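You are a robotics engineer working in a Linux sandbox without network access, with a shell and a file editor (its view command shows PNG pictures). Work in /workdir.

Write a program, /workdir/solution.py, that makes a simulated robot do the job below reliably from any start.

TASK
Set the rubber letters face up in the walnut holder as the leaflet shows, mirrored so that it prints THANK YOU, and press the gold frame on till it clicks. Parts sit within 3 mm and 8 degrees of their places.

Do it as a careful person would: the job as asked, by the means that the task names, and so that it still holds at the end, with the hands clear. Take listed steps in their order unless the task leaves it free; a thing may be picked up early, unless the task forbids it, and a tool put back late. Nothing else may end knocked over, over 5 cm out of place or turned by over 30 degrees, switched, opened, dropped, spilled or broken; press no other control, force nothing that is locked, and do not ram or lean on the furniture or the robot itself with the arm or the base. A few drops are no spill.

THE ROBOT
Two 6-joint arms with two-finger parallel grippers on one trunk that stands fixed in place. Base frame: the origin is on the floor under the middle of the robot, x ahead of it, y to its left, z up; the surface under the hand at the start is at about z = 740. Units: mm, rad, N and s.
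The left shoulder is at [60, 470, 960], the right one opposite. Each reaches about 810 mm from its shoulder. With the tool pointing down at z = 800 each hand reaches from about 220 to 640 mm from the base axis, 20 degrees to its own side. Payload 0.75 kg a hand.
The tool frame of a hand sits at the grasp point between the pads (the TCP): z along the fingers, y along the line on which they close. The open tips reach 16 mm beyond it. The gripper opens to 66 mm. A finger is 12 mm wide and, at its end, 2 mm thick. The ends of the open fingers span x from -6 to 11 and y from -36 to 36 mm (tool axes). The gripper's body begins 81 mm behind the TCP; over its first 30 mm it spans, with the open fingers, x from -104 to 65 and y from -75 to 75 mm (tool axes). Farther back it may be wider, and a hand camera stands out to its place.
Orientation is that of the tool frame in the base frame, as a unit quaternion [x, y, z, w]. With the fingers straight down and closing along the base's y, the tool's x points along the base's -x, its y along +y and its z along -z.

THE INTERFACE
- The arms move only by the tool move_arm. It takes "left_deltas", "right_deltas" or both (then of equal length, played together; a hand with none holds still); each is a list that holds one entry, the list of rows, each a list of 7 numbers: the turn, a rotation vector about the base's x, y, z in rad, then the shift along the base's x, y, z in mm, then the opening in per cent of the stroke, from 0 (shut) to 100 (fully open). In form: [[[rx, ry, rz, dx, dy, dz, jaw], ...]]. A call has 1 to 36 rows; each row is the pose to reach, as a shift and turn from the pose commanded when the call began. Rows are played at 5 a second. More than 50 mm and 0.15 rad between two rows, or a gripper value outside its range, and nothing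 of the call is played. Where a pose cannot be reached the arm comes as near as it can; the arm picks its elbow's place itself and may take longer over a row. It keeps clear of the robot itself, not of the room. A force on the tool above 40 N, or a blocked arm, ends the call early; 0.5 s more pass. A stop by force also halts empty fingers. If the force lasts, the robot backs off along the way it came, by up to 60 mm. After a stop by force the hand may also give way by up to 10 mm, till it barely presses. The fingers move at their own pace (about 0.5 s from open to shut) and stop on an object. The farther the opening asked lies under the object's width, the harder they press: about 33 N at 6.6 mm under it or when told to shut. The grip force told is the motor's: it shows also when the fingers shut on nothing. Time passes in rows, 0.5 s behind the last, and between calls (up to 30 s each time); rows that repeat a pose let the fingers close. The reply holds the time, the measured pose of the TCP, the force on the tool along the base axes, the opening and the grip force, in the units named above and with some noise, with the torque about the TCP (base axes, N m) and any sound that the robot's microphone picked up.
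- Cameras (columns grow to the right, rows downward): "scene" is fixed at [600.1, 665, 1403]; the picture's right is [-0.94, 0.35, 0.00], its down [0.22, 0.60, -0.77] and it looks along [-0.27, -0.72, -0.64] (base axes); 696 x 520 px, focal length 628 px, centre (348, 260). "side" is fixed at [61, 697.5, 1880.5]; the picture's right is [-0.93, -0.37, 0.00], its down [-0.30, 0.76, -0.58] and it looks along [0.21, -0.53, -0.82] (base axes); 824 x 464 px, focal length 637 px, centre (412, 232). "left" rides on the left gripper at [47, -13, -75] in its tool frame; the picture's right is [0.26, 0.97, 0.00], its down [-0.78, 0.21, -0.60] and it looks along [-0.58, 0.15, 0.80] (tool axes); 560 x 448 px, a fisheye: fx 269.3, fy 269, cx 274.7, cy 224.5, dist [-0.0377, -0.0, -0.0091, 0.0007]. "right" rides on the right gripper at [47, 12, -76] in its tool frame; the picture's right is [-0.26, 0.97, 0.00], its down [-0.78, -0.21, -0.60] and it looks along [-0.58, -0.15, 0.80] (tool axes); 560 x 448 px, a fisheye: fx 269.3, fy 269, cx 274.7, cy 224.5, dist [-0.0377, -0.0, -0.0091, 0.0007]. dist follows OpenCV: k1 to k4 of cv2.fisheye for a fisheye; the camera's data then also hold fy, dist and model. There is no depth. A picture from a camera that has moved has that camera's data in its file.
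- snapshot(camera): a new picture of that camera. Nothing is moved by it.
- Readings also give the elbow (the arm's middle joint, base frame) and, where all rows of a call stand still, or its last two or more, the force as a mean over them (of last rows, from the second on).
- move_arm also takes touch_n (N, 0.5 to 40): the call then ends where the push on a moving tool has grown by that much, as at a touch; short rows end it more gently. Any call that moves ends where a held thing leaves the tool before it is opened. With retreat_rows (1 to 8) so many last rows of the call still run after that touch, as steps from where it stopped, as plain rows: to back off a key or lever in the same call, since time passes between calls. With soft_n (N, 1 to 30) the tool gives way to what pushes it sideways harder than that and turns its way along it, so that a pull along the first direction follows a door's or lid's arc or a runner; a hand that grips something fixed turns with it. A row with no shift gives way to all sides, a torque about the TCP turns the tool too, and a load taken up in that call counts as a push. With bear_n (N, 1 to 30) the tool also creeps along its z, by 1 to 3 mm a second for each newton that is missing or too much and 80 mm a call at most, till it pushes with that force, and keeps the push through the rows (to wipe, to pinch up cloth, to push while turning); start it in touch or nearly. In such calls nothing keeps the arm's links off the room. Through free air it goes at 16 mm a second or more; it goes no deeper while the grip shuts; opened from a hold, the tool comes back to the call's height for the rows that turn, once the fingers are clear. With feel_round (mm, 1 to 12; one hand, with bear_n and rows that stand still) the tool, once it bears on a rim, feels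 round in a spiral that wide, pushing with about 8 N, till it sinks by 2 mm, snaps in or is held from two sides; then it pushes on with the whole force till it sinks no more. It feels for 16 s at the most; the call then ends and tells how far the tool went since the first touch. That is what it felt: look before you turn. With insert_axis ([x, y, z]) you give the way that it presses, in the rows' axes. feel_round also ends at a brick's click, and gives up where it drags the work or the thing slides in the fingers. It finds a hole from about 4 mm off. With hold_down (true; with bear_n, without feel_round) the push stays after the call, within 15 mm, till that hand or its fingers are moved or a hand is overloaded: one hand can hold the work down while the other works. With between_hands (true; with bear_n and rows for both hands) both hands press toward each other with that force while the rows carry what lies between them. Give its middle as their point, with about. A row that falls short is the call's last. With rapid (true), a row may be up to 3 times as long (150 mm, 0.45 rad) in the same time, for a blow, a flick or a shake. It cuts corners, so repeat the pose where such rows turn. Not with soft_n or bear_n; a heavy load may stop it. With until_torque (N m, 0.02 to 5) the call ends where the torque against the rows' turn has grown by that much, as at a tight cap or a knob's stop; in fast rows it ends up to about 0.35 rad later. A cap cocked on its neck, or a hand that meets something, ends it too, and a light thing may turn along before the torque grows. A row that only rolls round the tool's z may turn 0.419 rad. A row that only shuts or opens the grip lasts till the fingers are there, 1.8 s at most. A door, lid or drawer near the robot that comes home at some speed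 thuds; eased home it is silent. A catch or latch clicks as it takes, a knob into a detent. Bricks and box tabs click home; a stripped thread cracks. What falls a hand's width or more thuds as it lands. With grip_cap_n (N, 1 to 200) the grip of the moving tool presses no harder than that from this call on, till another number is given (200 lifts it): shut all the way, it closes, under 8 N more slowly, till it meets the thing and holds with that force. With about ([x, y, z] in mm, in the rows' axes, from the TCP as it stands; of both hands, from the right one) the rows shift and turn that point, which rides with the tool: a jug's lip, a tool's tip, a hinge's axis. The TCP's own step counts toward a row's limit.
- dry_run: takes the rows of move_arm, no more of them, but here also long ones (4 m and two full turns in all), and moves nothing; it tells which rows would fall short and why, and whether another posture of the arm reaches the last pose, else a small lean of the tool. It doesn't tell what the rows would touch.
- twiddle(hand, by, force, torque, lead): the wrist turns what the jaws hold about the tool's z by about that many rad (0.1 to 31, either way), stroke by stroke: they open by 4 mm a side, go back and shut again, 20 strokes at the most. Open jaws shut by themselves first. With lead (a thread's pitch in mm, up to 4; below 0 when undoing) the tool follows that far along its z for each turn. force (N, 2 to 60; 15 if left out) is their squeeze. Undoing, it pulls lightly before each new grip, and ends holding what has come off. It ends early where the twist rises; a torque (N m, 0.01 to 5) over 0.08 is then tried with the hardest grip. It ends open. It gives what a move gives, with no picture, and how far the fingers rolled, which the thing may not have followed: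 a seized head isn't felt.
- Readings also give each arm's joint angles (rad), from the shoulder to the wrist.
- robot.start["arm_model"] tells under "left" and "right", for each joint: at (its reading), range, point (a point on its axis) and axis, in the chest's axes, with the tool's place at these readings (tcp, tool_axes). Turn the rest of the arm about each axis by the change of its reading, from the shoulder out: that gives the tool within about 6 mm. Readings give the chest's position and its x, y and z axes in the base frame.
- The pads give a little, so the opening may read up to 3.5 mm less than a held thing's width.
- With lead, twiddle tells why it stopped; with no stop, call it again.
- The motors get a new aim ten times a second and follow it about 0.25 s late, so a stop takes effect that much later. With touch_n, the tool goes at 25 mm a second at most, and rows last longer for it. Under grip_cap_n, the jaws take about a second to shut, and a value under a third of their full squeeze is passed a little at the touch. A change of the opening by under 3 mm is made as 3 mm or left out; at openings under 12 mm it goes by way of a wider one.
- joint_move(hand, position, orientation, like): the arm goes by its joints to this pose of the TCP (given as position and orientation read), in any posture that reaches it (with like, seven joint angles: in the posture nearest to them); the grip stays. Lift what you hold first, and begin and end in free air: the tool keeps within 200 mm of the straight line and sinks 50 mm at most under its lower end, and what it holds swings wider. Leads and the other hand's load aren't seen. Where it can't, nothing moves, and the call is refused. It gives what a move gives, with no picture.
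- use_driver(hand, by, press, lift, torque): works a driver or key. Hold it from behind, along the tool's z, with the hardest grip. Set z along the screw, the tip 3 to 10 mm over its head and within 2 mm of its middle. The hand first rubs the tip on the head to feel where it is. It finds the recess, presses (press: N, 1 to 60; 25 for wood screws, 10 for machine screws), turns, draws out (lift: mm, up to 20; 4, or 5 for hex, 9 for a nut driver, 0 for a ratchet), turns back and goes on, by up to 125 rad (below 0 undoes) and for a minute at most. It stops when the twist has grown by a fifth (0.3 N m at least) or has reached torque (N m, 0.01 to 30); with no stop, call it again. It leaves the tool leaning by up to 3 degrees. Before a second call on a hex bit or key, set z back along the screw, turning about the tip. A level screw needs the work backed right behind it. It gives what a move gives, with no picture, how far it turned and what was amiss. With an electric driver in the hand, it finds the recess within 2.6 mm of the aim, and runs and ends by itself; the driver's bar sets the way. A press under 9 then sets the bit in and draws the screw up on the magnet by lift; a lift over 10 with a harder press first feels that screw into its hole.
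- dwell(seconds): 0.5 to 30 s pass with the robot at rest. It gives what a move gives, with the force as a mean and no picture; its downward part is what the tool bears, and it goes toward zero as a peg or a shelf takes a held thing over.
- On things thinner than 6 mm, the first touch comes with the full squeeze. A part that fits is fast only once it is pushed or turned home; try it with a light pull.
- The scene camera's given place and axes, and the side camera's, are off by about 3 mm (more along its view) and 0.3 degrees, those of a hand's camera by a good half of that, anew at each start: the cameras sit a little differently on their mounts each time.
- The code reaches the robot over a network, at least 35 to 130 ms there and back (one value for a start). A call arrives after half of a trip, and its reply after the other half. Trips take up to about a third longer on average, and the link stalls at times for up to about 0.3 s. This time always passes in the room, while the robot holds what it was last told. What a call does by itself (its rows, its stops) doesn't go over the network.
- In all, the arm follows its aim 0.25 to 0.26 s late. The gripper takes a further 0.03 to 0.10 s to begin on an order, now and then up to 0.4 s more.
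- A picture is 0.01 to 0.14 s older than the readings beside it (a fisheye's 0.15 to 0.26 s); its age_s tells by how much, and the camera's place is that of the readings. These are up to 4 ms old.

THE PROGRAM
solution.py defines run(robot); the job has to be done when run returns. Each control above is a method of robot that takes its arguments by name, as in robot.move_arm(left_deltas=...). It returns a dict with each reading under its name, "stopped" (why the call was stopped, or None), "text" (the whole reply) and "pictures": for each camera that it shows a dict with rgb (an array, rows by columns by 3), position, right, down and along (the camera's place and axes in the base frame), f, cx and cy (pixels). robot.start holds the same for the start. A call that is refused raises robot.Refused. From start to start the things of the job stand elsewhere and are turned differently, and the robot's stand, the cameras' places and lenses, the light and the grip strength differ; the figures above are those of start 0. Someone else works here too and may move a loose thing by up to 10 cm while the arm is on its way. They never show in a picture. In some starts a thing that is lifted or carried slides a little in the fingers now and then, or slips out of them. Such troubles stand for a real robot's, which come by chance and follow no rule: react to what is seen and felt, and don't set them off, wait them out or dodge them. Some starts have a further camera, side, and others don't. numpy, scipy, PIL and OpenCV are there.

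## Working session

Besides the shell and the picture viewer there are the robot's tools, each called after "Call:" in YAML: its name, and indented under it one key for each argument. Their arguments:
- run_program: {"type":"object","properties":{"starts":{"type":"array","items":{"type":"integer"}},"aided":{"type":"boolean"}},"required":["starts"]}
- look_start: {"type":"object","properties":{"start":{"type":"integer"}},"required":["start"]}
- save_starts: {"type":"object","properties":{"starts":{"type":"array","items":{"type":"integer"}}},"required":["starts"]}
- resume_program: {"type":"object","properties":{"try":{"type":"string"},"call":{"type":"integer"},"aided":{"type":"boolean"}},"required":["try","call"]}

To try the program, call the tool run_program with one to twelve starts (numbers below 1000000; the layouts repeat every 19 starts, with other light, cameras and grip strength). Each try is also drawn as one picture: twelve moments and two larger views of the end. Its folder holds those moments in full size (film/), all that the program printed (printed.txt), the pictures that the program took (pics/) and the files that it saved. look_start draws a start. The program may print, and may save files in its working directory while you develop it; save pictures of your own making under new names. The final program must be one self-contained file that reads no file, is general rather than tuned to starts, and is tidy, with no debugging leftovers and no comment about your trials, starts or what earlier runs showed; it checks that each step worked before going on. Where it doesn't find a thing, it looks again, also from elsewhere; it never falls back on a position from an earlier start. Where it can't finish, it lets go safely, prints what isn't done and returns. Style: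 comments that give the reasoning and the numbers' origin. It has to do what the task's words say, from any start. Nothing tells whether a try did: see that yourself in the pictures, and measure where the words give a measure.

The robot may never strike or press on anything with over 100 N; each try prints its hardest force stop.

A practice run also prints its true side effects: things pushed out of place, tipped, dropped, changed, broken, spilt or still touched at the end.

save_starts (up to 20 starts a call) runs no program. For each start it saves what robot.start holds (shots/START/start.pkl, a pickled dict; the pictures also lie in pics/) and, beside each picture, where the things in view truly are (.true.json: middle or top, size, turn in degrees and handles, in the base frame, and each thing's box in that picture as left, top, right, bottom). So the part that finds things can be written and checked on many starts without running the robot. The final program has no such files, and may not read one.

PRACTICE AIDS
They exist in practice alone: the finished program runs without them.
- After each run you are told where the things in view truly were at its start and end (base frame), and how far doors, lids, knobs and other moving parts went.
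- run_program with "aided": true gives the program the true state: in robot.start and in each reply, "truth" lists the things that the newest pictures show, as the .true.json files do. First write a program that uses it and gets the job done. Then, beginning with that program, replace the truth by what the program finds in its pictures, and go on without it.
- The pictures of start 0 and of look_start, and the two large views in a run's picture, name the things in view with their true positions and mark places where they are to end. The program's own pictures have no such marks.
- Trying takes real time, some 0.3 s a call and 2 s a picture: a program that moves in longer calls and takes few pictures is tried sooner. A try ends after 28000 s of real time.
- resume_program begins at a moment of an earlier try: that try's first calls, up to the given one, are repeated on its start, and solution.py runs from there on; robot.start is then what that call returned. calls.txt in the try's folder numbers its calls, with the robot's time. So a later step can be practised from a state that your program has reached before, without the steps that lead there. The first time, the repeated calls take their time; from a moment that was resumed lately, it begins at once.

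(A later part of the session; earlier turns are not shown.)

```bash
cd /workdir/dev; cat src/pa*.py; cat spy.py x3.py
```

```text
# ---------------------------------------------------------------- the job

class Load:
    """What a hand holds: its pose in the tool frame, and its outline and boxes."""

    def __init__(self, pose_in_hand, grip, letter):
        self.G, self.grip, self.letter = pose_in_hand, grip, letter

    def balls(self):
        return np.r_[apply(self.G, MIDDLE), 26][None]

    def boxes(self, T):
        return block_boxes(T, 1.5)

    def outline(self, T, eye):
        return block_outline(T, eye, self.letter)


class Job:
    def __init__(self, robot):
        self.robot = robot
        self.scene = Scene()
        base = inv(self.locate_board())
        self.arms = [Arm(robot, hand, base) for hand in ("left", "right")]
        self.out = set(self.arms)       # the arms that are not parked
        self.load = None
        for arm in self.arms:
            self.look(arm)

    def locate_board(self):
        for camera in ("scene", "side", "left", "right"):
            try:
                board = find_board(snapshot(self.robot, camera))
            except self.robot.Refused:
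                continue
            if board is not None:
                return board
        raise Trouble("no camera shows the board")

    # ------------------------------------------------------------ moving and looking

    def go(self, arm, tool):
        """Takes the hand up, over and down to a pose, with the other arm out of the way."""
        for other in self.out - {arm}:
            self.park(other)
        self.out.add(arm)
        self.transit(arm, tool)

    def park(self, arm):
        side = 1 if arm.hand == "left" else -1
        self.transit(arm, arm.base @ pose(rz(-side * 0.5) @ DOWN, [290, 380 * side, 1000]))
        self.out.discard(arm)

    def transit(self, arm, tool):
        """Of ever higher ways, and then of ways nearer the robot, takes the first that is clear."""
        start, solids = arm.tool, self.scene.solids()
        load = self.load.balls() if self.load else np.zeros((0, 4))
        ways = []
        for back, height in ((0, 60), (0, 90), (0, 130), (60, 130), (120, 170), (180, 220)):
            ends = [shifted(T, UP * max(height - T[2, 3], 0)) for T in (start, tool)]
            middle = [shifted(T, [-back, 0, 0]) for T in ends] if back else []
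            corners = np.array([np.clip(arm.joints(T), LOWEST - 0.2, HIGHEST + 0.1)
                                for T in (ends[0], *middle, ends[1], tool)])
            steps = np.concatenate([np.linspace(a, b, 14)[1:] for a, b in
                                    zip(corners[:-2], corners[1:-1])])[:-1]
            gap = min(clearance(arm.model(q)[0], max(arm.jaw, arm.width), solids, load)
                      for q in steps)
            ways.append((gap, corners))
            if gap > 6:
                break
        corners = max(ways, key=lambda way: way[0])[1]
        arm.travel(np.r_[[arm.q], corners])
        if norm(arm.tool[:3, 3] - tool[:3, 3]) > 12:
            arm.aim = None
            raise Trouble(f"the {arm.hand} arm did not get where it was sent")

    def look(self, arm):
        view = arm.view()
        held = self.load.boxes(arm.tool @ self.load.G) if self.load else []
        view.placed = place_view(arm, view, self.scene.seated, self.scene.things(grow=1.5) + held)
        return view

    def look_from(self, arm, tool):
        arm.jaw = STROKE
        self.go(arm, tool)
        return self.look(arm)

    def survey(self, jitter=0.):
        """Finds all things anew, from four viewpoints of each hand: its near corner, its
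        far corner, the front of the holder, and outward over the holder's end."""
        views = []
        for arm in sorted(self.arms, key=lambda arm: arm not in self.out):
            side = np.array([1, 1 if arm.hand == "left" else -1, 1])
            for point, way in (([-80, 60, 10], [1, -1, -3]), ([-100, 235, 10], [1, -1, -4]),
                               ([70, 215, 10], [0, -1, -2]), ([10, 170, 10], [0.5, 1, -3])):
                point = side * point + jitter * RNG.normal(size=3) * [30, 30, 0]
                way = unit(side * way + jitter * RNG.normal(size=3))
                options = viewpoints(arm, point, 210, self.scene.solids())
                if options:
                    views.append(self.look_from(arm, max(options, key=lambda o: o[1] @ way)[0]))
        self.scene.rebuild([view for view in views if view.placed] or views)

    def look_round(self, point):
        """Three views of a point from the nearer arm, from ways as far apart as can be."""
        arm = min(self.arms, key=lambda arm: norm(apply(arm.base, SHOULDER[arm.hand]) - point))
        options = viewpoints(arm, point, 150, self.scene.solids())
        views, ways = [], [-UP]
        for _ in range(3 if options else 0):
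            tool, way = max(options, key=lambda o: min(angle(o[1], w) for w in ways)
                            + 0.1 * RNG.random())
            ways.append(way)
            views.append(self.look_from(arm, tool))
        return views

    def inspect(self, point, block=None):
        """Looks closely at a place and enters what lies there, instead of this block."""
        views = self.look_round(point)
        self.scene.blocks = [other for other in self.scene.blocks if other is not block]
        return self.scene.examine(views, point)

    # ------------------------------------------------------------ picking and placing

    def pick(self, block, arm, grip):
        """Takes a block, after a look from right above it."""
        tool = block.T @ grip.tool
        arm.jaw = grip.opening
        self.go(arm, shifted(tool, back_way(tool) * HOVER))
        view = self.look(arm)
        blockers = self.scene.blockers(block)
        fit = fit_outline(view, lambda T, eye: block_outline(T, eye, block.letter, blockers),
                          block.T, block.middle, spread([2.5, 2.5, 1], [2, 2, 4]), (5, 3, 2), 150)
        inside = sample(view.pale, view.project(apply(fit.T, 0.6 * (CORNERS - MIDDLE) + MIDDLE)))
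        if fit.share < 0.42 or inside.mean() < 0.3:
            raise Trouble("a block is not where it was")
        block.T = fit.T
        tool = block.T @ grip.tool
        arm.line(tool, pace=8)
        if abs(apply(inv(tool), apply(arm.tool, PAD)) - PAD).max() > 4:
            raise Trouble("the fingers did not get round a block")
        arm.trim(PAD, apply(tool, PAD), 0.8)
        in_hand = inv(arm.tool) @ block.T
        arm.set_jaw(0)
        self.scene.blocks.remove(block)
        self.load = Load(in_hand, grip, block.letter)
        if abs(arm.width + 1 - grip.width) > 2.5:       # the pads give about 1 mm
            raise Trouble("a block is not held as it should be")
        # The fingers have centred it and squared it up.
        square = rot(np.cross(in_hand[:3, :3] @ grip.tool[:3, 1], [0, 1, 0]))
        pad = apply(inv(in_hand), PAD)
        pad -= grip.tool[:3, 1] * (grip.tool[:3, 1] @ pad)
        self.load.G = pose(square @ in_hand[:3, :3], PAD - square @ in_hand[:3, :3] @ pad)

    def look_at_load(self, arm):
        """Looks where the hand is, and how its load sits in it: it can slide and turn
        between the pads, but hardly across them."""
        load, view = self.load, self.look(arm)
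        tool = arm.tool
        start, pivot, axes = tool @ load.G, apply(tool, PAD), np.kron(np.eye(2), tool[:3, :3])
        cov = axes @ spread([1.5, 0.7, 1.5], [1.5, 3, 1.5]) @ axes.T
        fit = refine([view], load.outline, start, start, pivot, cov)
        if fit.share < 0.6:
            cov = axes @ spread([4, 0.7, 4], [1.5, 12, 1.5]) @ axes.T
            fit = max(fit, fit_outline(view, load.outline, start, pivot, cov), key=lambda f: f.share)
        if fit.share < 0.4 or arm.width < load.grip.width - 4:
            raise Trouble("what was held does not show in the hand")
        load.G = inv(tool) @ fit.T
        return view

    def release(self, arm):
        """Opens the fingers and lifts them off; gives the pose at which the load was let go."""
        T = arm.tool @ self.load.G
        arm.set_jaw(self.load.grip.opening)
        self.load = None
        arm.line(shifted(arm.tool, back_way(arm.tool) * HOVER))
        return T

    def stage(self, arm, target):
        """Sets the held block down on the board, and sees how it has come to rest."""
        load = self.load
        self.go(arm, shifted(target, HOVER * UP) @ inv(load.G))
        self.look_at_load(arm)
        # If it has turned in the fingers, the hand keeps its pose and the block its lean.
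        R = arm.tool[:3, :3] @ load.G[:3, :3]
        middle = apply(target, MIDDLE)
        T = pose(R, set_down(R, middle[None], self.scene.grounds())[0])
        arm.line(T @ inv(load.G), pace=6)
        middle = apply(self.release(arm), MIDDLE)
        view = self.look(arm)
        block = self.scene.examine([view], middle) if target[2, 2] > 0.5 else None
        if block is None or block.letter is None:
            block = self.inspect(middle, block)
        if block is None:
            raise Trouble("a block that was set down does not show")

    def feed(self, arm, target, point, mouth):
        """Feeds the load into its place from above; `mouth` is its height over the
        target when it begins to enter. Tells whether it is in by 3 mm."""
        def height():
            return apply(arm.tool, point)[2] - apply(target, own)[2]

        own = apply(inv(self.load.G), point)
        arm.line(shifted(target, (mouth + 2.5) * UP) @ inv(self.load.G), pace=4)
        arm.trim(point, apply(target, own))
        tool = shifted(arm.tool, (mouth - 5 - height()) * UP)
        arm.line(tool, pace=2)
        if height() > mouth - 2.5:
            # It stands on the rim, with the arm's spring on it: rub it round in a spiral.
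            miss = apply(target, own) - apply(arm.tool, point)
            turns = np.linspace(0, 5 * np.pi, 20)
            spiral = (0.6 + turns / 11)[:, None] * np.c_[np.cos(turns), np.sin(turns)]
            q = np.r_[arm.joints(tool)[:3], arm.q[3:]]
            arm.play([q + arm.wrist_turn(point, miss[:2] + step) for step in [*spiral, 0]])
        return height() < mouth - 2.5

    def insert(self, arm, target):
        """Sets the held block into its pocket and checks that it sits there."""
        load, slot = self.load, LETTERS.index(self.load.letter)
        self.go(arm, shifted(target, (POCKET_DEPTH + 22) * UP) @ inv(load.G))
        self.look_at_load(arm)
        for attempt in range(6):
            arm.line(shifted(target, (POCKET_DEPTH + 8) * UP) @ inv(load.G), pace=6)
            self.look_at_load(arm)
            if self.feed(arm, target, load.G[:3, 3], POCKET_DEPTH):
                break
            arm.line(shifted(arm.tool, 16 * UP))
        else:
            raise Trouble(f"{load.letter} does not go into its pocket")
        arm.line(shifted(arm.tool, (target - arm.tool @ load.G)[2, 3] * UP), pace=4)
        self.release(arm)
        self.scene.seated.add(slot)
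        if not self.scene.is_seated([self.look(arm)], slot):
            raise Trouble(f"{load.letter} does not seem to sit right")

    def recover(self):
        """Frees the hands: a load is set down on the board, empty fingers rise."""
        for arm in self.out:
            if self.load and arm.width > 8:
                arm.line(shifted(arm.tool, 30 * UP))
                self.put_away(arm)
            else:
                self.load = None
                arm.set_jaw(min(max(arm.width + 8, arm.jaw), STROKE))
                arm.line(shifted(arm.tool, max(80 - arm.tool[2, 3], 0) * UP))

    def put_away(self, arm):
        """Lets the held block go just above a free spot, however it is turned."""
        load = self.load
        block = Block(arm.tool @ load.G, None)
        planner = Planner(self.scene, [arm], block)
        options = []
        for cost, spot in planner.free_spots():
            for yaw in range(0, 360, 30):
                R = rz(yaw * DEG) @ block.T[:3, :3]
                tool = pose(R, set_down(R, spot[None], [BOARD_BOX])[0] + 2 * UP) @ inv(load.G)
                options.append((cost + effort(arm, tool, 38, planner.solids, 3), tool))
        cost, tool = min(options, key=lambda option: option[0])
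        if cost < np.inf:
            self.go(arm, shifted(tool, HOVER * UP))
            arm.line(tool, pace=6)
        self.release(arm)

    # ------------------------------------------------------------ the steps

    def advance(self, slot):
        """Makes one hop toward getting this slot's letter into its pocket."""
        scene, letter = self.scene, LETTERS[slot]
        block = scene.block(letter) or scene.block(None)
        if block is None:
            while scene.doubtful:
                if self.inspect(scene.doubtful.pop(0)):
                    return
            raise Trouble(f"{letter} is nowhere to be seen")
        if block.T[2, 2] < 0.98 and not block.inspected:
            block = self.inspect(block.middle, block)
            if block:
                block.inspected = True
            return
        hop = (Planner(scene, self.arms, block).next_hop()
               or Planner(scene, self.arms, block, squeeze=2.5).next_hop())
        if hop is None:
            raise Trouble("no grip fits a block")
        self.pick(block, hop.arm, hop.grip)
        (self.insert if hop.final else self.stage)(hop.arm, hop.target)

    def set_letters(self):
        self.survey()
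        troubles = 0
        for _ in range(70):
            missing = sorted(set(range(9)) - self.scene.seated)
            if not missing:
                return True
            try:
                self.advance(missing[0])
            except Trouble as trouble:
                print(f"Looking again: {trouble}.")
                troubles += 1
                if troubles > 8:
                    return False
                self.recover()
                self.survey(jitter=0.5)
        return False
import pickle, traceback, time, builtins
np.set_printoptions(precision=1, suppress=True, linewidth=200)
LOG=[]; SPY=None
OUT=open('out.txt','w')
def say(*a): builtins.print(SPY.n if SPY else 0,*a,file=OUT,flush=True)
def print(*a): say('PRINT',*a)
NAMES=dict(zip(LETTERS,['letter t block','letter h block','letter a block','letter n block','letter k block','maple leaf block','letter y block','letter o block','letter u block']))
class Spy:
    def __init__(s,r): s.r=r; s.start=r.start; s.Refused=r.Refused; s.truth={}; s.take(r.start); s.n=0
    def take(s,o):
        for t in o.get('truth') or []: s.truth[t['name']]=t
    def __getattr__(s,n):
        def f(**k):
            o=getattr(s.r,n)(**k); s.take(o); s.last=o; s.n+=1
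            for l in o.get('text','').split('\n'):
                if any(w in l.lower() for w in ('sound','click','thud','heard')): say('   SOUND',l[:200])
            if o.get('stopped'): say('   STOPPED',str(o['stopped'])[:200])
            return o
        return f
def wrap(cls,name,after=None,before=None):
    old=getattr(cls,name) if isinstance(cls,type) else cls[name]
    def new(*a,**k):
        b=before(*a,**k) if before else None
        r=old(*a,**k)
        if after: after(r,b,*a,**k)
        return r
    if isinstance(cls,type): setattr(cls,name,new)
    else: cls[name]=new
def ps(T): return f"{apply(T,MIDDLE).round()} z{T[:3,2].round(2).tolist()} yaw{np.arctan2(T[1,0],T[0,0])/DEG:.0f}"
def ds(a,b,p):
    d=step_between(a,b,p); return f"{d[:3]} {d[3:]/DEG}"
def after_look(v,b,job,arm):
    v.n=SPY.n
    LOG.append(('look',SPY.n,arm.hand,v.T,arm.tool,arm.width,v.placed,arm.q,job.load and job.load.G,dict(SPY.truth),set(job.scene.seated),job.scene.frame,job.scene.leaflet,[(k.letter,k.T) for k in job.scene.blocks]))
    d=norm(step_between(b,arm.tool,apply(b,PAD))[:3])
    if not v.placed or d>2.5: say('     look',arm.hand,'placed' if v.placed else 'NOT PLACED','%.1f'%d)
wrap(Job,'look',after_look,lambda job,arm:arm.tool)
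def after_rebuild(r,t,sc,views):
    say('scene %.0fs'%(time.process_time()-t),'views',len(views),'seated',sorted(sc.seated),'frame',sc.frame is not None and sc.frame[:3,3],'leaflet',sc.leaflet is not None and sc.leaflet[:2,3],'doubt',[p[:2].tolist() for p in sc.doubtful],'|',' '.join(str(b.letter) if b.T[2,2]>.98 else f'{b.letter}:{ps(b.T)}' for b in sc.blocks))
wrap(Scene,'rebuild',after_rebuild,lambda *a:time.process_time())
wrap(globals(),'find_lying',lambda r,b,views,p,*a:say('     lying',[getattr(v,'n',0) for v in views],p,'%.2f'%r[1],r[0].letter,ps(r[0].T)))
wrap(Planner,'next_hop',lambda h,t,pl:say('plan',pl.block.letter,ps(pl.block.T),'%.0fs'%(time.process_time()-t),'holds',len(pl.holds),*([] if h is None else ['->',h.arm.hand,'w%d'%h.grip.width,'tilts %.0f %.0f'%tuple(np.arccos(-(T@h.grip.tool)[2,2])/DEG for T in (pl.block.T,h.target)),'cost %.1f'%h.cost,'SEAT' if h.final else ps(h.target)])),lambda *a:time.process_time())
wrap(Job,'pick',lambda r,b,job,blk,arm,grip:say('  picked: seen',ds(b,blk.T,blk.middle),'grip',ds(inv(grip.tool),job.load.G,PAD),'w',arm.width),lambda job,blk,*a:blk.T)
wrap(Job,'look_at_load',lambda r,b,job,arm:say('  load',ds(b,job.load.G,PAD)),lambda job,arm:job.load.G)
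wrap(Job,'feed',lambda r,b,job,arm,target,point,mouth:say('  feed',r,'calls',SPY.n-b,'at',(arm.tool@job.load.G-target)[:3,3],'F',np.array(arm.reply[arm.hand+'_force'])),lambda *a:SPY.n)
def after_play(way,b,arm,goals,hold=1):
    LOG.append(('play',SPY.n,arm.hand,b,np.array(goals),arm.aim,arm.q,arm.tool,arm.reply[arm.hand+'_force']))
wrap(Arm,'play',after_play,lambda arm,*a,**k:arm.q.copy())
def run(robot):
    global SPY
    SPY=Spy(robot)
    try: go(SPY)
    except Exception: say(traceback.format_exc()); builtins.print('EXC')
    finally: say('END cpu %.0f'%time.process_time()); pickle.dump(LOG,open('log.pkl','wb'))
def go(robot):
    job=Job(robot)
    say('letters',job.set_letters())
    for arm in list(job.out): job.park(arm)
```

```bash
cd /workdir/dev; cat src/p8*.py src/p9*.py
```

```text
# ---------------------------------------------------------------- what is where

# The table, the cleats round the holder, and room for the heap of cloth at the right.
FIXTURES = [box([-400, -900, -50], [600, 900, 0]), BOARD_BOX, HOLDER_BOX,
            box([-31, -122, BOARD_TOP], [31, 122, 18]),
            box([-130, -600, 0], [170, -350, 40]), box([-110, -600, 0], [150, -395, 90])]
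FRAME_SEAT = pose(p=[0, 0, 32])     # its 2 mm plate lies on the blocks' shoulders


class Scene:
    """The things on the table, as last seen."""

    def __init__(self):
        self.leaflet = None
        self.frame = None
        self.seated = set()
        self.blocks = []
        self.doubtful = []          # pale spots that no block has explained

    def sheet(self):
        """The leaflet; until it has been seen, a wall as near as it could stand."""
        if self.leaflet is None:
            return box([0, -500, 0], [20, 500, SHEET[1]], shifted(SHEET_POSE, [140, 0, 0]))
        return box([0, -SHEET[0], -6], [20, *SHEET], self.leaflet @ SHEET_POSE)

    def frame_box(self):
        return [] if self.frame is None else [box([*-FRAME, 0], [*FRAME, FRAME_HEIGHT], self.frame)]

    def grounds(self):
        return [BOARD_BOX, HOLDER_BOX] + self.frame_box()

    def things(self, without=None, grow=0.):
        """Boxes of all that stands on board and table, but for one block."""
        boxes = [self.sheet()] + ([] if self.frame is None else frame_boxes(self.frame, grow))
        for slot in self.seated:
            boxes += block_boxes(seat(slot), min(grow, -0.1))
        for block in self.blocks:
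            if block is not without:
                boxes += block_boxes(block.T, grow)
        return boxes

    def blockers(self, without=None):
        return [HOLDER_BOX] + self.things(without, 1.)

    def solids(self, without=None):
        return FIXTURES + self.things(without)

    def block(self, letter):
        return next((block for block in self.blocks if block.letter == letter), None)

    def is_seated(self, views, slot):
        """Whether the right letter sits in this pocket, the right way round and home:
        within half of what the task allows. None if no view shows the pocket."""
        T, letter = seat(slot), LETTERS[slot]
        top = apply(T, BLOCK_TOP * UP)
        views = sorted((view for view in views if view.sees(top + grid([-8, 8], [-8, 8], [0])).all()
                        and unit(view.eye - top)[2] > 0.5), key=lambda v: -sharpness(v, top))[:3]
        if not views:
            return None
        match, read, face = read_face(views, T, np.arange(4) * np.pi / 2, 2.5)
        if match < 0.75 or read != letter:
            return False
        if letter not in EITHER_WAY + ("H",) and face[:3, 0] @ T[:3, 0] < 0.5:
            return False
        others = [b for s in self.seated if s != slot for b in block_boxes(seat(s))]
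        blockers = [HOLDER_BOX] + others + ([] if self.frame is None else frame_boxes(self.frame))
        fit = fit_block(views, T, letter, blockers, spread([1, 1, 3], 3))
        miss = step_between(T, fit.T, apply(T, MIDDLE))
        return fit.share > 0.4 and norm(miss[:3]) < 2.5 and norm(miss[3:]) < 5 * DEG

    def add(self, block):
        """Enters a block; another one with its letter or at its place was an older sight."""
        self.blocks = [other for other in self.blocks if norm(other.middle - block.middle) > 15
                       and (other.letter is None or other.letter != block.letter)] + [block]

    def examine(self, views, point, count=3):
        """Enters the block that the views show near the point, if there is one."""
        grounds, blockers = self.grounds(), self.blockers()
        views = best_views(views, point, blockers, count)
        if not views:
            return None
        block = find_upright(views, point, grounds, blockers)
        if block is None:
            block, score = find_lying(views, point, grounds, blockers)
            if score < 0.88:
                return None
        self.add(block)
        return block

    def rebuild(self, views):
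        """Finds everything anew in a set of views."""
        self.blocks, self.doubtful = [], []
        middle = sorted(views, key=lambda view: norm(view.eye[:2] - [85, 0]))[:4]
        if self.leaflet is None:
            self.leaflet = find_leaflet(views[::2])
        self.frame = self.locate_frame(middle)
        self.seated = {slot for slot in range(9) if self.is_seated(views, slot)}
        grounds, blockers = self.grounds(), self.blockers()
        for point, _ in pale_spots(views, grounds, blockers):
            near = best_views(views, point, blockers, 3)
            if near and self.is_open(point):
                block = find_upright(near, point, grounds, blockers)
                if block and self.block(block.letter) is None:
                    self.add(block)
        # The rest, with the upright blocks out of the picture.
        for point, _ in pale_spots(views, grounds, self.blockers())[:8]:
            if len(self.blocks) + len(self.seated) < 9 and self.is_open(point):
                if self.examine(views, point) is None:
                    self.doubtful.append(point)

    def is_open(self, point):
        """Whether there is room at the point for a block that is not yet known."""
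        return distances(point[None], self.things())[0] > 7

    def locate_frame(self, views):
        """The frame's pose: where it was, on the holder, or else anywhere on the board."""
        starts = [shifted(FRAME_SEAT, UP * z) for z in (0, 6, 12)]
        starts += [] if self.frame is None else [self.frame]
        fit = max((refine(views, frame_outline, T, T, T[:3, 3], spread(3, 2), (6, 4, 3, 2))
                   for T in starts), key=lambda f: f.share)
        if fit.share < 0.6:
            fit = max(fit, find_frame(views), key=lambda f: f.share)
        return fit.T if fit.share > 0.5 else None
# ---------------------------------------------------------------- planning

DOWN = np.diag([-1., 1, -1])        # the tool pointing straight down
TIPS = np.array([[-1, 0, 15.7], [10, 0, 15.7]])
HOVER = 28.                         # the hand looks from this far above a grip
MOST_TILT = 56 * DEG                # beyond it, the gripper's body meets the table


class Grip:
    """A way to hold a thing: the tool's pose in the thing's frame, and the width held.
    The fingers close along `across`, tilted about it from the thing's own downward."""

    def __init__(self, across, side, tilt, point, width):
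        z, y = rot(np.multiply(across, tilt)) @ -UP, np.multiply(across, side)
        R = np.c_[np.cross(y, z), y, z]
        self.tool = pose(R, point - R @ PAD - 2 * z)    # the tips pass the point by 3.7 mm
        self.tilt, self.width = abs(tilt), width
        self.opening = min(width + 14, STROKE)


def head_grip(side, tilt):
    """Only the head, across the holder, can be held while a block goes into its pocket.
    The tips stay 2 mm above the foot's shoulders."""
    grip = Grip([0, 1, 0], side, tilt, np.zeros(3), 18.)
    grip.tool[2, 3] += FOOT[1, 2] + 2 - apply(grip.tool, TIPS)[:, 2].min()
    return grip


HEAD_GRIPS = [head_grip(side, tilt * DEG) for side in (1, -1) for tilt in range(-48, 49, 8)]
BLOCK_GRIPS = HEAD_GRIPS + [
    Grip(across, side, tilt * DEG, height * UP, width)
    for across, height, width in (([1, 0, 0], 14, 18.), ([0, 1, 0], 9, 24.))
    for side in (1, -1) for tilt in range(-180, 180, 9)]


def back_way(tool):
    """The way up that is square to the fingers' closing line."""
    return unit(UP - tool[2, 1] * tool[:3, 1])


def effort(arm, tool, opening, solids, squeeze=0.):
    """How awkward a tool pose is for the arm; infinite if it cannot come down onto it."""
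    tilt = np.arccos(np.clip(-tool[2, 2], -1, 1))
    above = shifted(tool, back_way(tool) * HOVER)
    if tilt > MOST_TILT or not (arm.reaches(tool, 0.05) and arm.reaches(above, 0.03)):
        return np.inf
    gap = clearance(tool, opening, solids) + squeeze
    if gap < 0 or clearance(above, opening, solids) + squeeze < 0:
        return np.inf
    q = arm.joints(tool)
    return ((tilt / 0.7) ** 2 + ramp(gap, 3, 0) + ramp(q[2], 0.9, 0.5) + ramp(q[4], 0.7, 0.3)
            + ramp(abs(q[5]), 2.5, 3) + ramp(abs(q[3]), 1, 1.5))


class Hop:
    """One pick and place: the arm, its grip, and the pose that the thing is to get."""

    def __init__(self, cost, arm, grip, target, final):
        self.cost, self.arm, self.grip, self.target, self.final = cost, arm, grip, target, final


def cheapest(hops):
    hop = min(hops, key=lambda hop: hop.cost, default=None)
    return hop if hop and hop.cost < np.inf else None


class Planner:
    """Finds the next hop for a block. Chance has a small say in the costs, so that a
    hop that failed is not simply repeated."""

    def __init__(self, scene, arms, block, squeeze=0.):
        self.scene, self.arms, self.block, self.squeeze = scene, arms, block, squeeze
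        self.solids = scene.solids(block)
        self.holds = sorted(self.ways_to_hold(block.T, BLOCK_GRIPS), key=lambda hold: hold[0])

    def effort(self, arm, T, grip):
        return effort(arm, T @ grip.tool, grip.opening, self.solids, self.squeeze)

    def ways_to_hold(self, T, grips):
        ways = [(self.effort(arm, T, grip) + 0.2 * RNG.random(), arm, grip)
                for arm in self.arms for grip in grips]
        return [way for way in ways if way[0] < np.inf]

    def seatings(self):
        """The ways in which the block can be held in its pocket; they count double."""
        T = seat(LETTERS.index(self.block.letter))
        return [Hop(2 * cost, arm, grip, target, True)
                for target in ([T, T @ HALF_TURN] if self.block.letter in EITHER_WAY else [T])
                for cost, arm, grip in self.ways_to_hold(target, HEAD_GRIPS)]

    def direct(self, T):
        return cheapest(Hop(hop.cost + self.effort(hop.arm, T, hop.grip), hop.arm, hop.grip,
                            hop.target, True) for hop in self.seatings)

    def free_spots(self, count=6):
        """Free places on the board, best where both arms reach: midway between them."""
        middle = self.arms[0].base[1, 3]
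        spots = grid([-92., -72, -56], np.arange(-240., 241, 20), [BOARD_TOP])
        room = distances(spots + 10 * UP, [HOLDER_BOX] + self.scene.things(self.block))
        cost = (np.abs(spots[:, 1] - middle) / 60 + (spots[:, 0] + 92) / 60
                + 2 * ramp(room, 45, 25) + 0.2 * RNG.random(len(spots)))
        chosen = []
        for i in np.argsort(cost):
            if room[i] > 25 and all(norm(spots[i] - spot) > 35 for _, spot in chosen):
                chosen.append((cost[i], spots[i]))
        return chosen[:count] + chosen[count::3]

    def via(self, tilts, onward):
        """The best hop to a free spot, to rest there with one of these tilts; `onward`
        tells what it costs to go on from such a pose. Let go with a lean of up to 18
        degrees, half of what would tip it over, a block rocks into its rest."""
        best = None
        for spot_cost, spot in self.free_spots():
            for R in (rz(yaw * DEG) @ tilt for tilt in tilts for yaw in range(0, 360, 30)):
                options = [(cost + (lean / 14) ** 2 + (angle(-UP, leaning @ grip.tool[:3, 2]) / 0.7) ** 2,
                            cost + (lean / 14) ** 2, arm, grip, leaning)
                           for cost, arm, grip in self.holds if abs(R[2] @ grip.tool[:3, 1]) < 0.1
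                           for lean in (0, -9, 9, -18, 18)
                           for leaning in [R @ rot(grip.tool[:3, 1] * lean * DEG)]]
                rest = None
                for least, cost, arm, grip, leaning in sorted(options, key=lambda o: o[0])[:40]:
                    if best and spot_cost + least + (rest or 0) > best.cost:
                        break
                    T = pose(leaning, set_down(leaning, spot[None], [BOARD_BOX])[0])
                    cost += self.effort(arm, T, grip)
                    if cost < np.inf:
                        if rest is None:
                            rest = onward(pose(R, set_down(R, spot[None], [BOARD_BOX])[0]))
                        best = cheapest([Hop(spot_cost + cost + rest, arm, grip, T, False),
                                         *([best] if best else [])])
                        if rest == np.inf:
                            break
        return best

    def next_hop(self):
        """Into the pocket if that can be done; else onto a spot from which it can; else
        upright to where both arms reach; else onto its side, ready to be stood up; else
        out into the open as it is."""
        def to_pocket(T):
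            hop = self.direct(T)
            return hop.cost if hop else np.inf

        def to_upright(T):
            return min((way[0] for way in self.ways_to_hold(
                T, [grip for grip in BLOCK_GRIPS if 35 * DEG < grip.tilt < 50 * DEG])), default=np.inf)

        hop = None
        if self.block.letter:
            hop = self.direct(self.block.T)
            if hop is None or hop.cost > 4:
                other = self.via(RESTING[:1], to_pocket)
                if other and (hop is None or other.cost + 2 < hop.cost):
                    hop = other
        sides = [turn(way * np.pi / 2) for turn in (rx, ry) for way in (1, -1)]
        return (hop or self.via(RESTING[:1], lambda T: 0) or self.via(sides, to_upright)
                or self.via([RESTING[1], *sides], lambda T: 0))


def viewpoints(arm, point, distance, solids):
    """Tool poses whose camera has the point at this distance, just above the fingers
    in its picture, each with the direction in which it sees the point."""
    ray = arm.mount[:3, :3] @ [0, -np.sin(22 * DEG), np.cos(22 * DEG)]
    found = []
    for R in (rz(yaw * DEG) @ ry(tilt * DEG) @ DOWN
              for yaw in range(0, 360, 15) for tilt in (0, -14, -28)):
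        tool = pose(R, point - R @ (ray * distance + arm.mount[:3, 3]))
        if arm.reaches(tool, 0.15) and clearance(tool, STROKE, solids) > 12:
            found.append((tool, R @ ray))
    return found
```

Call:
run_program:
  starts: [12,6,2,4]
  aided: true

```text
start 12: the program ran to its end; ended at 770 s after 350 calls; force stops 0; side effects: none; picture: runs/008_start12/film.png
truly, at the start (base frame, mm): letter t block middle [535.0, 139.0, 764.0], turned 72.0 degrees; letter h block middle [404.0, -310.0, 764.0], turned 95.0 degrees; letter a block middle [400.0, -259.0, 764.0], turned 83.0 degrees; letter n block middle [330.0, -55.0, 764.0], turned -55.0 degrees; letter k block middle [306.0, -223.0, 764.0], turned -130.0 degrees; maple leaf block middle [308.0, 105.0, 764.0], turned 176.0 degrees; letter y block middle [424.0, 74.0, 764.0], turned -147.0 degrees; letter o block middle [453.0, -252.0, 764.0], turned -58.0 degrees; letter u block middle [308.0, 187.0, 764.0], turned 61.0 degrees; gold retaining frame middle [505.0, -65.0, 757.0], turned -90.0 degrees; walnut stamp holder middle [420.0, -65.0, 765.0], turned -90.0 degrees; letter stamp board middle [420.0, -65.0, 749.0], turned -90.0 degrees; leaflet middle [660.0, -137.0, 873.0], turned -88.0 degrees; leaf-stamped t-shirt middle [448.0, -506.0, 770.0], its own corners (two of the hem, then the upper outer ends) [[467.0, -458.0, 742.0], [462.0, -523.0, 741.0], [465.0, -590.0, 741.0], [409.0, -444.0, 741.0]], the middle of its top edge [437.0, -559.0, 767.0], 21% lying open
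truly, at the end (base frame, mm): letter t block middle [419.0, -157.0, 782.0], turned -90.0 degrees; letter h block middle [419.0, -134.0, 782.0], turned 90.0 degrees; letter a block middle [419.0, -111.0, 782.0], turned -90.0 degrees; letter n block middle [328.0, 13.0, 764.0], turned -55.0 degrees; letter k block middle [306.0, -223.0, 764.0], turned -130.0 degrees; maple leaf block middle [308.0, 105.0, 764.0], turned 176.0 degrees; letter y block middle [424.0, 74.0, 764.0], turned -147.0 degrees; letter o block middle [453.0, -252.0, 764.0], turned -58.0 degrees; letter u block middle [308.0, 187.0, 764.0], turned 61.0 degrees; gold retaining frame middle [505.0, -65.0, 757.0], turned -90.0 degrees; leaf-stamped t-shirt middle [448.0, -506.0, 770.0], its own corners (two of the hem, then the upper outer ends) [[467.0, -458.0, 742.0], [462.0, -523.0, 741.0], [465.0, -590.0, 741.0], [409.0, -444.0, 741.0]], the middle of its top edge [437.0, -559.0, 767.0], 21% lying open; walnut stamp holder middle [420.0, -65.0, 765.0], turned -90.0 degrees; letter stamp board middle [420.0, -65.0, 749.0], turned -90.0 degrees
truly, parts that move: door lever turns from 0 (shut) to 40 (open) degrees: -0 at the start, -0 to -0 on the way, -0 at the end

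start 6: the program ran to its end; ended at 985 s after 426 calls; force stops 0; side effects: none; picture: runs/008_start6/film.png
truly, at the start (base frame, mm): letter t block middle [502.0, 301.0, 764.0], turned 166.0 degrees; letter h block middle [314.0, -188.0, 764.0], turned -113.0 degrees; letter a block middle [469.0, -134.0, 764.0], turned 158.0 degrees; letter n block middle [346.0, 8.0, 764.0], turned 74.0 degrees; letter k block middle [318.0, -281.0, 754.0], turned 180.0 degrees; maple leaf block middle [326.0, 298.0, 764.0], turned 61.0 degrees; letter y block middle [351.0, 81.0, 764.0], turned -18.0 degrees; letter o block middle [415.0, -232.0, 764.0], turned -136.0 degrees; letter u block middle [530.0, 257.0, 764.0], turned 7.0 degrees; gold retaining frame middle [505.0, 35.0, 757.0], turned -90.0 degrees; walnut stamp holder middle [420.0, 35.0, 765.0], turned -90.0 degrees; letter stamp board middle [420.0, 35.0, 749.0], turned -90.0 degrees; leaflet middle [685.0, -26.0, 873.0], turned -92.0 degrees; leaf-stamped t-shirt middle [448.0, -406.0, 770.0], its own corners (two of the hem, then the upper outer ends) [[467.0, -358.0, 742.0], [462.0, -423.0, 741.0], [465.0, -490.0, 741.0], [409.0, -344.0, 741.0]], the middle of its top edge [437.0, -459.0, 767.0], 21% lying open
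truly, at the end (base frame, mm): letter t block middle [420.0, -56.0, 782.0], turned -90.0 degrees; letter h block middle [419.0, -34.0, 782.0], turned -90.0 degrees; letter a block middle [419.0, -10.0, 782.0], turned -90.0 degrees; letter n block middle [419.0, 13.0, 782.0], turned 89.0 degrees; letter k block middle [419.0, 36.0, 782.0], turned -90.0 degrees; maple leaf block middle [419.0, 59.0, 782.0], turned -90.0 degrees; letter y block middle [419.0, 82.0, 782.0], turned -89.0 degrees; letter o block middle [332.0, 5.0, 764.0], turned -10.0 degrees; letter u block middle [530.0, 257.0, 764.0], turned 7.0 degrees; gold retaining frame middle [505.0, 35.0, 757.0], turned -90.0 degrees; walnut stamp holder middle [419.0, 36.0, 765.0], turned -90.0 degrees; letter stamp board middle [420.0, 35.0, 749.0], turned -90.0 degrees; leaflet middle [685.0, -26.0, 873.0], turned -92.0 degrees; leaf-stamped t-shirt middle [448.0, -406.0, 770.0], its own corners (two of the hem, then the upper outer ends) [[467.0, -358.0, 742.0], [462.0, -423.0, 741.0], [465.0, -490.0, 741.0], [409.0, -344.0, 741.0]], the middle of its top edge [437.0, -459.0, 767.0], 21% lying open
EXC

start 2: the program ran to its end; ended at 710 s after 293 calls; force stops 0; side effects: ls h is still touched; picture: runs/008_start2/film.png
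truly, at the start (base frame, mm): letter t block middle [287.0, 121.0, 759.0], turned 120.0 degrees; letter h block middle [467.0, -343.0, 764.0], turned -114.0 degrees; letter a block middle [427.0, -363.0, 764.0], turned 26.0 degrees; letter n block middle [478.0, 25.0, 764.0], turned 91.0 degrees; letter k block middle [452.0, -285.0, 764.0], turned -154.0 degrees; maple leaf block middle [328.0, -206.0, 764.0], turned 50.0 degrees; letter y block middle [401.0, 64.0, 764.0], turned 75.0 degrees; letter o block middle [278.0, -277.0, 749.0], turned 110.0 degrees; letter u block middle [357.0, 112.0, 764.0], turned 70.0 degrees; gold retaining frame middle [505.0, -115.0, 757.0], turned -90.0 degrees; walnut stamp holder middle [420.0, -115.0, 765.0], turned -90.0 degrees; letter stamp board middle [420.0, -115.0, 749.0], turned -90.0 degrees; leaflet middle [669.0, -90.0, 873.0], turned -93.0 degrees
truly, at the end (base frame, mm): letter t block middle [420.0, -207.0, 782.0], turned -90.0 degrees; letter h block middle [271.0, -379.0, 983.0], turned -152.0 degrees; letter a block middle [427.0, -363.0, 764.0], turned 26.0 degrees; letter n block middle [478.0, 25.0, 764.0], turned 91.0 degrees; letter k block middle [452.0, -285.0, 764.0], turned -154.0 degrees; maple leaf block middle [328.0, -206.0, 764.0], turned 50.0 degrees; letter y block middle [401.0, 64.0, 764.0], turned 75.0 degrees; letter o block middle [278.0, -277.0, 749.0], turned 110.0 degrees; letter u block middle [357.0, 112.0, 764.0], turned 70.0 degrees; gold retaining frame middle [505.0, -115.0, 757.0], turned -90.0 degrees; leaf-stamped t-shirt middle [448.0, -556.0, 770.0], its own corners (two of the hem, then the upper outer ends) [[467.0, -508.0, 742.0], [462.0, -573.0, 741.0], [465.0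, -640.0, 741.0], [409.0, -494.0, 741.0]], the middle of its top edge [437.0, -609.0, 767.0], 21% lying open; walnut stamp holder middle [420.0, -115.0, 765.0], turned -90.0 degrees; letter stamp board middle [420.0, -115.0, 749.0], turned -90.0 degrees

start 4: the program ran to its end; ended at 601 s after 321 calls; force stops 0; side effects: none; picture: runs/008_start4/film.png
truly, at the start (base frame, mm): letter t block middle [307.0, 117.0, 764.0], turned 6.0 degrees; letter h block middle [302.0, -304.0, 764.0], turned -46.0 degrees; letter a block middle [427.0, -232.0, 764.0], turned -34.0 degrees; letter n block middle [309.0, 232.0, 749.0], turned -50.0 degrees; letter k block middle [398.0, -319.0, 764.0], turned 110.0 degrees; maple leaf block middle [490.0, 94.0, 764.0], turned -30.0 degrees; letter y block middle [400.0, 98.0, 764.0], turned -103.0 degrees; letter o block middle [327.0, -199.0, 764.0], turned -54.0 degrees; letter u block middle [401.0, 202.0, 764.0], turned 152.0 degrees; gold retaining frame middle [505.0, -65.0, 757.0], turned -90.0 degrees; walnut stamp holder middle [420.0, -65.0, 765.0], turned -90.0 degrees; letter stamp board middle [420.0, -65.0, 749.0], turned -90.0 degrees; leaflet middle [662.0, -134.0, 873.0], turned -92.0 degrees; leaf-stamped t-shirt middle [448.0, -506.0, 770.0], its own corners (two of the hem, then the upper outer ends) [[467.0, -458.0, 742.0], [462.0, -523.0, 741.0], [465.0, -590.0, 741.0], [409.0, -444.0, 741.0]], the middle of its top edge [437.0, -559.0, 767.0], 21% lying open
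truly, at the end (base frame, mm): letter t block middle [421.0, -157.0, 782.0], turned -90.0 degrees; letter h block middle [420.0, -134.0, 782.0], turned -90.0 degrees; letter a block middle [420.0, -111.0, 782.0], turned -90.0 degrees; letter n block middle [420.0, -88.0, 782.0], turned -90.0 degrees; letter k block middle [420.0, -65.0, 782.0], turned -90.0 degrees; maple leaf block middle [420.0, -42.0, 782.0], turned -91.0 degrees; letter y block middle [420.0, -19.0, 782.0], turned -90.0 degrees; letter o block middle [419.0, 3.0, 782.0], turned 90.0 degrees; letter u block middle [420.0, 26.0, 782.0], turned -90.0 degrees; gold retaining frame middle [505.0, -65.0, 757.0], turned -90.0 degrees; leaf-stamped t-shirt middle [448.0, -506.0, 770.0], its own corners (two of the hem, then the upper outer ends) [[467.0, -458.0, 742.0], [462.0, -523.0, 741.0], [465.0, -590.0, 741.0], [409.0, -444.0, 741.0]], the middle of its top edge [437.0, -559.0, 767.0], 21% lying open; walnut stamp holder middle [420.0, -65.0, 765.0], turned -90.0 degrees; letter stamp board middle [420.0, -65.0, 749.0], turned -90.0 degrees
```

```bash
cd /workdir; cut -c1-220 runs/008_start12/out.txt | head -80
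```

```text
4      look left placed 13.5
5      look right placed 9.2
19      look right placed 2.6
23      look right placed 3.7
25 scene 16s views 8 seated [] frame [85.3  0.  10.5] leaflet [144.  -75.5] doubt [] | A O K Y H U leaf N T
25 plan T [116. 205.  24.] z[0.0, -0.0, 1.0] yaw73 1s holds 34 -> left w24 tilts 0 0 cost 0.6 [-92.  80.  24.] z[0.0, 0.0, 1.0] yaw-30
33   picked: seen [-1.2  0.  -0.6] [-0.1  1.2 -1.1] grip [ 0.1 -0.  -1.5] [-0.  -0.2 -0. ] w 22.9
35   load [-0.1  0.6 -0.4] [ 0.5  0.9 -0.1]
39 plan T [-92.  81.  24.] z[0.0, 0.0, 1.0] yaw-31 0s holds 83 -> right w18 tilts 8 8 cost 0.1 SEAT
47 PRINT Looking again: a block is not held as it should be.
69 scene 7s views 8 seated [] frame [85.6 -0.1 10.5] leaflet [144.  -75.5] doubt [] | N Y T H A K O U leaf
69 plan T [-93.  79.  25.] z[-0.02, 0.01, 1.0] yaw-32 0s holds 84 -> right w18 tilts 1 0 cost 0.1 SEAT
72 PRINT Looking again: a block is not where it was.
92      lying [80] [-94.  11.  21.] 0.80 None [-88.   8.  25.] z[0.17, -0.04, 0.99] yaw118
92      lying [80] [-199.  311.   11.] 0.28 None [-206.  297.   15.] z[-0.41, 0.73, -0.55] yaw-150
92      lying [76, 80, 78] [-16. 317.  11.] 0.29 None [ -6. 306.  12.] z[0.0, 0.79, -0.61] yaw179
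92 scene 15s views 8 seated [] frame [85.3  0.  10.7] leaflet [144.  -75.5] doubt [[-94.0, 11.0], [-199.0, 311.0], [-16.0, 317.0]] | Y A U leaf K O H T
92 plan T [-96. 125.  24.] z[-0.0, 0.01, 1.0] yaw-32 1s holds 46 -> left w18 tilts 0 0 cost 0.4 [-92.  60.  24.] z[0.0, 0.0, 1.0] yaw-30
100   picked: seen [-0.   0.  -0.1] [0.2 0.2 0.1] grip [-0.9 -0.  -2.1] [-0.  -0.3  0. ] w 16.9
102   load [ 0.5  0.4 -1.4] [ 0.2  0.4 -0.2]
106 plan T [-92.  60.  24.] z[-0.0, 0.0, 1.0] yaw-30 0s holds 86 -> right w18 tilts 8 8 cost 0.2 SEAT
113 PRINT Looking again: a block is not held as it should be.
136      lying [122] [-94.   8.  21.] 1.06 N [-90.  12.  23.] z[0.01, 0.02, 1.0] yaw-53
136 scene 8s views 8 seated [] frame [85.4  0.1 10.5] leaflet [144.  -75.5] doubt [] | A Y H O T K leaf U N
136 plan T [-93.  59.  25.] z[-0.0, 0.01, 1.0] yaw-30 0s holds 82 -> right w18 tilts 1 0 cost 0.1 SEAT
145 PRINT Looking again: a block is not held as it should be.
168 scene 6s views 8 seated [] frame [85.5  0.1 10.6] leaflet [144.  -75.5] doubt [] | Y A O K T H N U leaf
168 plan T [-92.  80.  25.] z[0.0, 0.0, 1.0] yaw-33 0s holds 84 -> right w18 tilts 0 0 cost 0.1 SEAT
175 PRINT Looking again: a block is not held as it should be.
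199 scene 7s views 8 seated [] frame [85.7 -0.1 10.7] leaflet [144.  -75.5] doubt [] | Y T O H A N U leaf K
199 plan T [-93.  79.  24.] z[-0.0, 0.0, 1.0] yaw-33 0s holds 84 -> right w18 tilts 8 8 cost 0.2 SEAT
206 PRINT Looking again: a block is not held as it should be.
228 scene 7s views 8 seated [] frame [85.4 -0.1 10.5] leaflet [144.  -75.5] doubt [] | Y K A N O H T U leaf
228 plan T [-91.  82.  24.] z[-0.0, -0.0, 1.0] yaw-30 0s holds 83 -> right w18 tilts 8 8 cost 0.1 SEAT
234   picked: seen [ 0.2 -0.3 -0.5] [-0.3  0.  -0.2] grip [-0.2  0.  -0.9] [ 0.  -0.1  0. ] w 17.2
236   load [-0.5 -0.4  0.7] [-0.7  0.4 -1.2]
238   load [-0.1 -0.   0.3] [-0.2  0.2 -0.3]
244   feed True calls 6 at [-0.3  0.2  6.8] F [-5.6 -4.   2.8]
248 plan H [ -17. -246.   25.] z[-0.01, 0.0, 1.0] yaw-84 0s holds 40 -> right w18 tilts 8 8 cost 0.1 SEAT
254   picked: seen [ 1.   0.3 -0.3] [ 0.2  0.6 -1. ] grip [0.2 0.  0.8] [-0.  -0.4  0. ] w 16.9
256   load [-0.1 -0.4 -1. ] [ 0.2  0.7 -0.2]
258   load [ 0.   0.  -0.1] [ 0.3 -0.1  0. ]
260   feed True calls 2 at [-0.3 -0.8  6.1] F [1.4 0.1 3.3]
264 plan A [ -20. -195.   25.] z[-0.0, 0.0, 1.0] yaw82 0s holds 51 -> right w18 tilts 0 0 cost 0.1 SEAT
269   picked: seen [ 0.8 -0.  -0.4] [ 0.2  0.8 -0.3] grip [ 0.4  0.  -0.3] [0.  0.2 0. ] w 16.9
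272   load [-0.1 -0.3  0.8] [-0.1 -0.1  0.3]
274   load [-0.1 -0.1  0.2] [-0.   0.2  0.1]
279   feed True calls 5 at [-0.4 -0.4  6.7] F [0.  0.9 3. ]
283 plan N [-91.  10.  25.] z[0.0, 0.0, 1.0] yaw-56 0s holds 58 -> right w18 tilts 0 0 cost 0.0 SEAT
289 PRINT Looking again: a block is not held as it should be.
311 scene 5s views 8 seated [0, 1, 2] frame [86.1  0.1 10.3] leaflet [144.  -75.5] doubt [] | O Y N K U leaf
311 plan N [-91.  78.  25.] z[-0.0, 0.0, 1.0] yaw-55 0s holds 63 -> right w18 tilts 0 0 cost 0.0 SEAT
318 PRINT Looking again: a block is not held as it should be.
341      lying [334, 329, 338] [ -1. -46.  51.] 0.63 None [ -2. -50.  49.] z[0.25, -0.97, -0.0] yaw31
341 scene 9s views 8 seated [0, 1] frame [85.6  0.  10.3] leaflet [144.  -75.5] doubt [[-1.0, -46.0]] | O leaf K N Y U
349      lying [347, 344, 349] [ -1. -46.  51.] 0.78 None [ -1. -52.  48.] z[0.29, -0.96, -0.0] yaw139
349 PRINT Looking again: A is nowhere to be seen.
349 letters False
350 END cpu 126
```

```bash
cd /workdir; cut -c1-200 runs/008_start4/out.txt | head -120
```

```text
4      look left placed 9.0
5      look right placed 6.6
10      look left placed 2.7
14      look left placed 3.3
23      look right placed 2.8
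25      lying [12, 14, 16] [-106.  296.   11.] 1.08 None [-112.  297.   10.] z[0.0, 1.0, 0.01] yaw68
25 scene 21s views 8 seated [] frame [85.4  0.  10.3] leaflet [146.2 -66.3] doubt [] | leaf Y A O T H K U None:[-112.  297.   10.] z[0.0, 1.0, 0.01] yaw68
25 plan T [-113.  182.   25.] z[-0.0, 0.0, 1.0] yaw7 2s holds 67 -> left w24 tilts 0 0 cost 0.5 [-92.  60.  24.] z[0.0, 0.0, 1.0] yaw-30
31   picked: seen [-0.6 -0.1 -0.6] [ 0.  -0.  -0.9] grip [0.  0.  0.6] [-0.   0.1  0. ] w 22.9
33   load [-0.1  0.3 -0.1] [ 0.3  0.7 -0.2]
37 plan T [-92.  59.  24.] z[0.0, 0.0, 1.0] yaw-30 0s holds 84 -> right w18 tilts 0 0 cost 0.1 SEAT
43   picked: seen [-0.1 -0.3  0.4] [-0.2 -0.   0.1] grip [ 0.1  0.  -0.2] [ 0.  -0.1  0. ] w 16.8
45   load [-0.4 -0.3 -0.4] [0.4 0.4 0.2]
47   load [-0.  -0.1  0. ] [-0.1  0.1  0.2]
52   feed True calls 5 at [0.6 0.3 6. ] F [3.1 2.8 3.9]
56 plan H [-118. -239.   25.] z[0.0, -0.0, 1.0] yaw-46 0s holds 48 -> right w18 tilts 0 0 cost 0.3 SEAT
62   picked: seen [-0.1 -0.  -0.6] [-0.2  0.2  0.1] grip [ 0.1  0.  -0.9] [0.  0.2 0. ] w 16.9
64   load [-0.  -0.3  0.4] [-0.3  0.6  0.2]
66   load [-0.2 -0.1  0.4] [0.2 0.2 0.2]
71   feed True calls 5 at [-0.1  0.4  6.4] F [2.8 3.5 3.7]
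75 plan A [   7. -167.   25.] z[-0.0, 0.0, 1.0] yaw-33 0s holds 52 -> right w18 tilts 8 8 cost 0.1 SEAT
80   picked: seen [-0.   0.2 -0.4] [-0.3 -0.3 -0.3] grip [-0.6 -0.  -0.6] [-0.  -0.1 -0. ] w 16.9
82   load [-0.3 -0.5 -0.1] [ 0.2  1.  -0.1]
84   load [-0.2 -0.1  0.3] [0.  0.3 0.1]
90   feed True calls 6 at [-0.4  0.7  6.1] F [-10.  -11.    1.8]
102      lying [97, 100, 102] [-111.6  297.     9.6] 1.31 None [-112.  297.    9.] z[0.01, 1.0, -0.01] yaw-114
102 plan None [-112.  297.    9.] z[0.01, 1.0, -0.01] yaw-114 0s holds 17 -> left w24 tilts 28 54 cost 4.6 [-92. 100.  25.] z[0.14, 0.08, 0.99] yaw30
107   picked: seen [-0.1  0.1  0.4] [ 0.1 -0.5  0.4] grip [ 0.5 -0.   0.4] [ 0.   0.2 -0. ] w 22.9
109   load [-0.3  0.3 -0.6] [-0.2 -0.5 -0.3]
113      lying [113] [-92.4  99.8  25.2] 1.17 None [-95.  98.  23.] z[-0.01, 0.0, 1.0] yaw-147
120 plan N [-94.  97.  24.] z[-0.01, 0.0, 1.0] yaw31 0s holds 80 -> right w18 tilts 8 8 cost 0.2 SEAT
128 PRINT Looking again: a block is not held as it should be.
151 scene 5s views 8 seated [0, 1, 2] frame [85.1 -0.7 10.6] leaflet [146.2 -66.3] doubt [] | Y leaf O K N U
151 plan N [-92.  58.  24.] z[0.0, 0.01, 1.0] yaw32 0s holds 81 -> right w18 tilts 0 0 cost 0.0 SEAT
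159 PRINT Looking again: a block is not held as it should be.
182 scene 5s views 8 seated [0, 1, 2] frame [84.8 -0.5 10.7] leaflet [146.2 -66.3] doubt [] | Y leaf K N O U
182 plan N [-92.  60.  24.] z[-0.01, 0.0, 1.0] yaw32 0s holds 82 -> right w18 tilts 0 0 cost 0.1 SEAT
188   picked: seen [-0.1 -0.4  0.1] [0.5 0.1 0.1] grip [-0.  -0.  -0.3] [-0.  -0.2  0. ] w 17.0
190   load [-0.4 -0.1  0.4] [ 0.4  0.1 -0.3]
192   load [-0.  -0.   0.1] [-0.1  0.  -0. ]
197   feed True calls 5 at [-0.6 -0.7  6. ] F [ 0.3 -0.3  3.5]
201 plan K [ -22. -255.   24.] z[0.0, 0.0, 1.0] yaw110 0s holds 39 -> right w18 tilts 0 0 cost 0.2 SEAT
207   picked: seen [0.1 0.8 0.2] [ 0.1 -0.5  0.2] grip [-0.4  0.  -0.7] [-0. -0. -0.] w 16.9
210   load [ 0.3 -0.4 -0. ] [0.4 0.3 0.3]
212   load [-0. -0.  0.] [0.1 0.  0.2]
217   feed True calls 5 at [-0.5 -1.   7.7] F [3.7 3.6 3.6]
221 plan leaf [ 70. 159.  25.] z[-0.0, -0.0, 1.0] yaw-31 0s holds 25 -> left w18 tilts 24 24 cost 1.6 SEAT
227   picked: seen [ 0.3 -0.1 -0.4] [0.3 0.4 0. ] grip [-0.5 -0.  -0.1] [ 0.  -0.1  0. ] w 16.9
229   load [ 0.6  0.2 -0.7] [-0.1  0.2 -0.3]
231   load [ 0.2 -0.  -0.5] [-0.1 -0.3 -0.1]
236   feed True calls 5 at [0.  0.5 7.5] F [ 3.1 -3.1  3.2]
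240 plan Y [-21. 163.  25.] z[-0.01, 0.0, 1.0] yaw-103 0s holds 60 -> left w18 tilts 16 16 cost 0.7 SEAT
242 PRINT Looking again: a block is not where it was.
261 scene 5s views 8 seated [0, 1, 2, 3, 4, 5] frame [85.6 -0.8  9.7] leaflet [146.2 -66.3] doubt [] | Y O U
261 plan Y [ 28. 204.  25.] z[0.0, 0.0, 1.0] yaw-109 0s holds 53 -> left w18 tilts 16 16 cost 0.5 SEAT
267   picked: seen [-0.3 -0.1  0.3] [-0.1 -0.9  0.5] grip [-0.5  0.  -0.4] [-0.   0.1 -0. ] w 16.9
269   load [-0.6  0.4  0.1] [ 0.1  0.3 -0.2]
271   load [-0.2  0.1  0.4] [ 0.2 -0.  -0.2]
277   feed True calls 6 at [ 0.7 -1.   6.4] F [ 2.9 -4.4  3.5]
281 plan O [ -94. -134.   24.] z[-0.0, -0.0, 1.0] yaw126 0s holds 51 -> right w18 tilts 8 8 cost 0.3 SEAT
287   picked: seen [-0.  -0.  -0.3] [ 0.4 -0.   0.2] grip [ 0.4 -0.   0.6] [ 0.  -0.3  0. ] w 16.9
290   load [-0.3 -0.3  0.2] [ 0.6  0.8 -0.4]
292   load [-0.1  0.1  0. ] [ 0.2 -0.   0.1]
297   feed True calls 5 at [-0.8 -0.8  7.2] F [-0.8  0.2  2.3]
301 plan U [-19. 268.  25.] z[-0.0, -0.0, 1.0] yaw152 0s holds 40 -> left w18 tilts 8 8 cost 0.4 SEAT
307   picked: seen [-0.2 -0.7 -0.3] [-0.3  0.2  0.1] grip [ 0.7 -0.   0.1] [ 0.  -0.2 -0. ] w 16.9
309   load [-0.   0.3  0.4] [-0.4  0.6 -0.1]
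311   load [-0.2 -0.   0.4] [-0.1  0.1 -0.1]
316   feed True calls 5 at [ 0.3 -0.   7.3] F [ 1.2 -1.9  3.2]
320 letters True
321 END cpu 72
```

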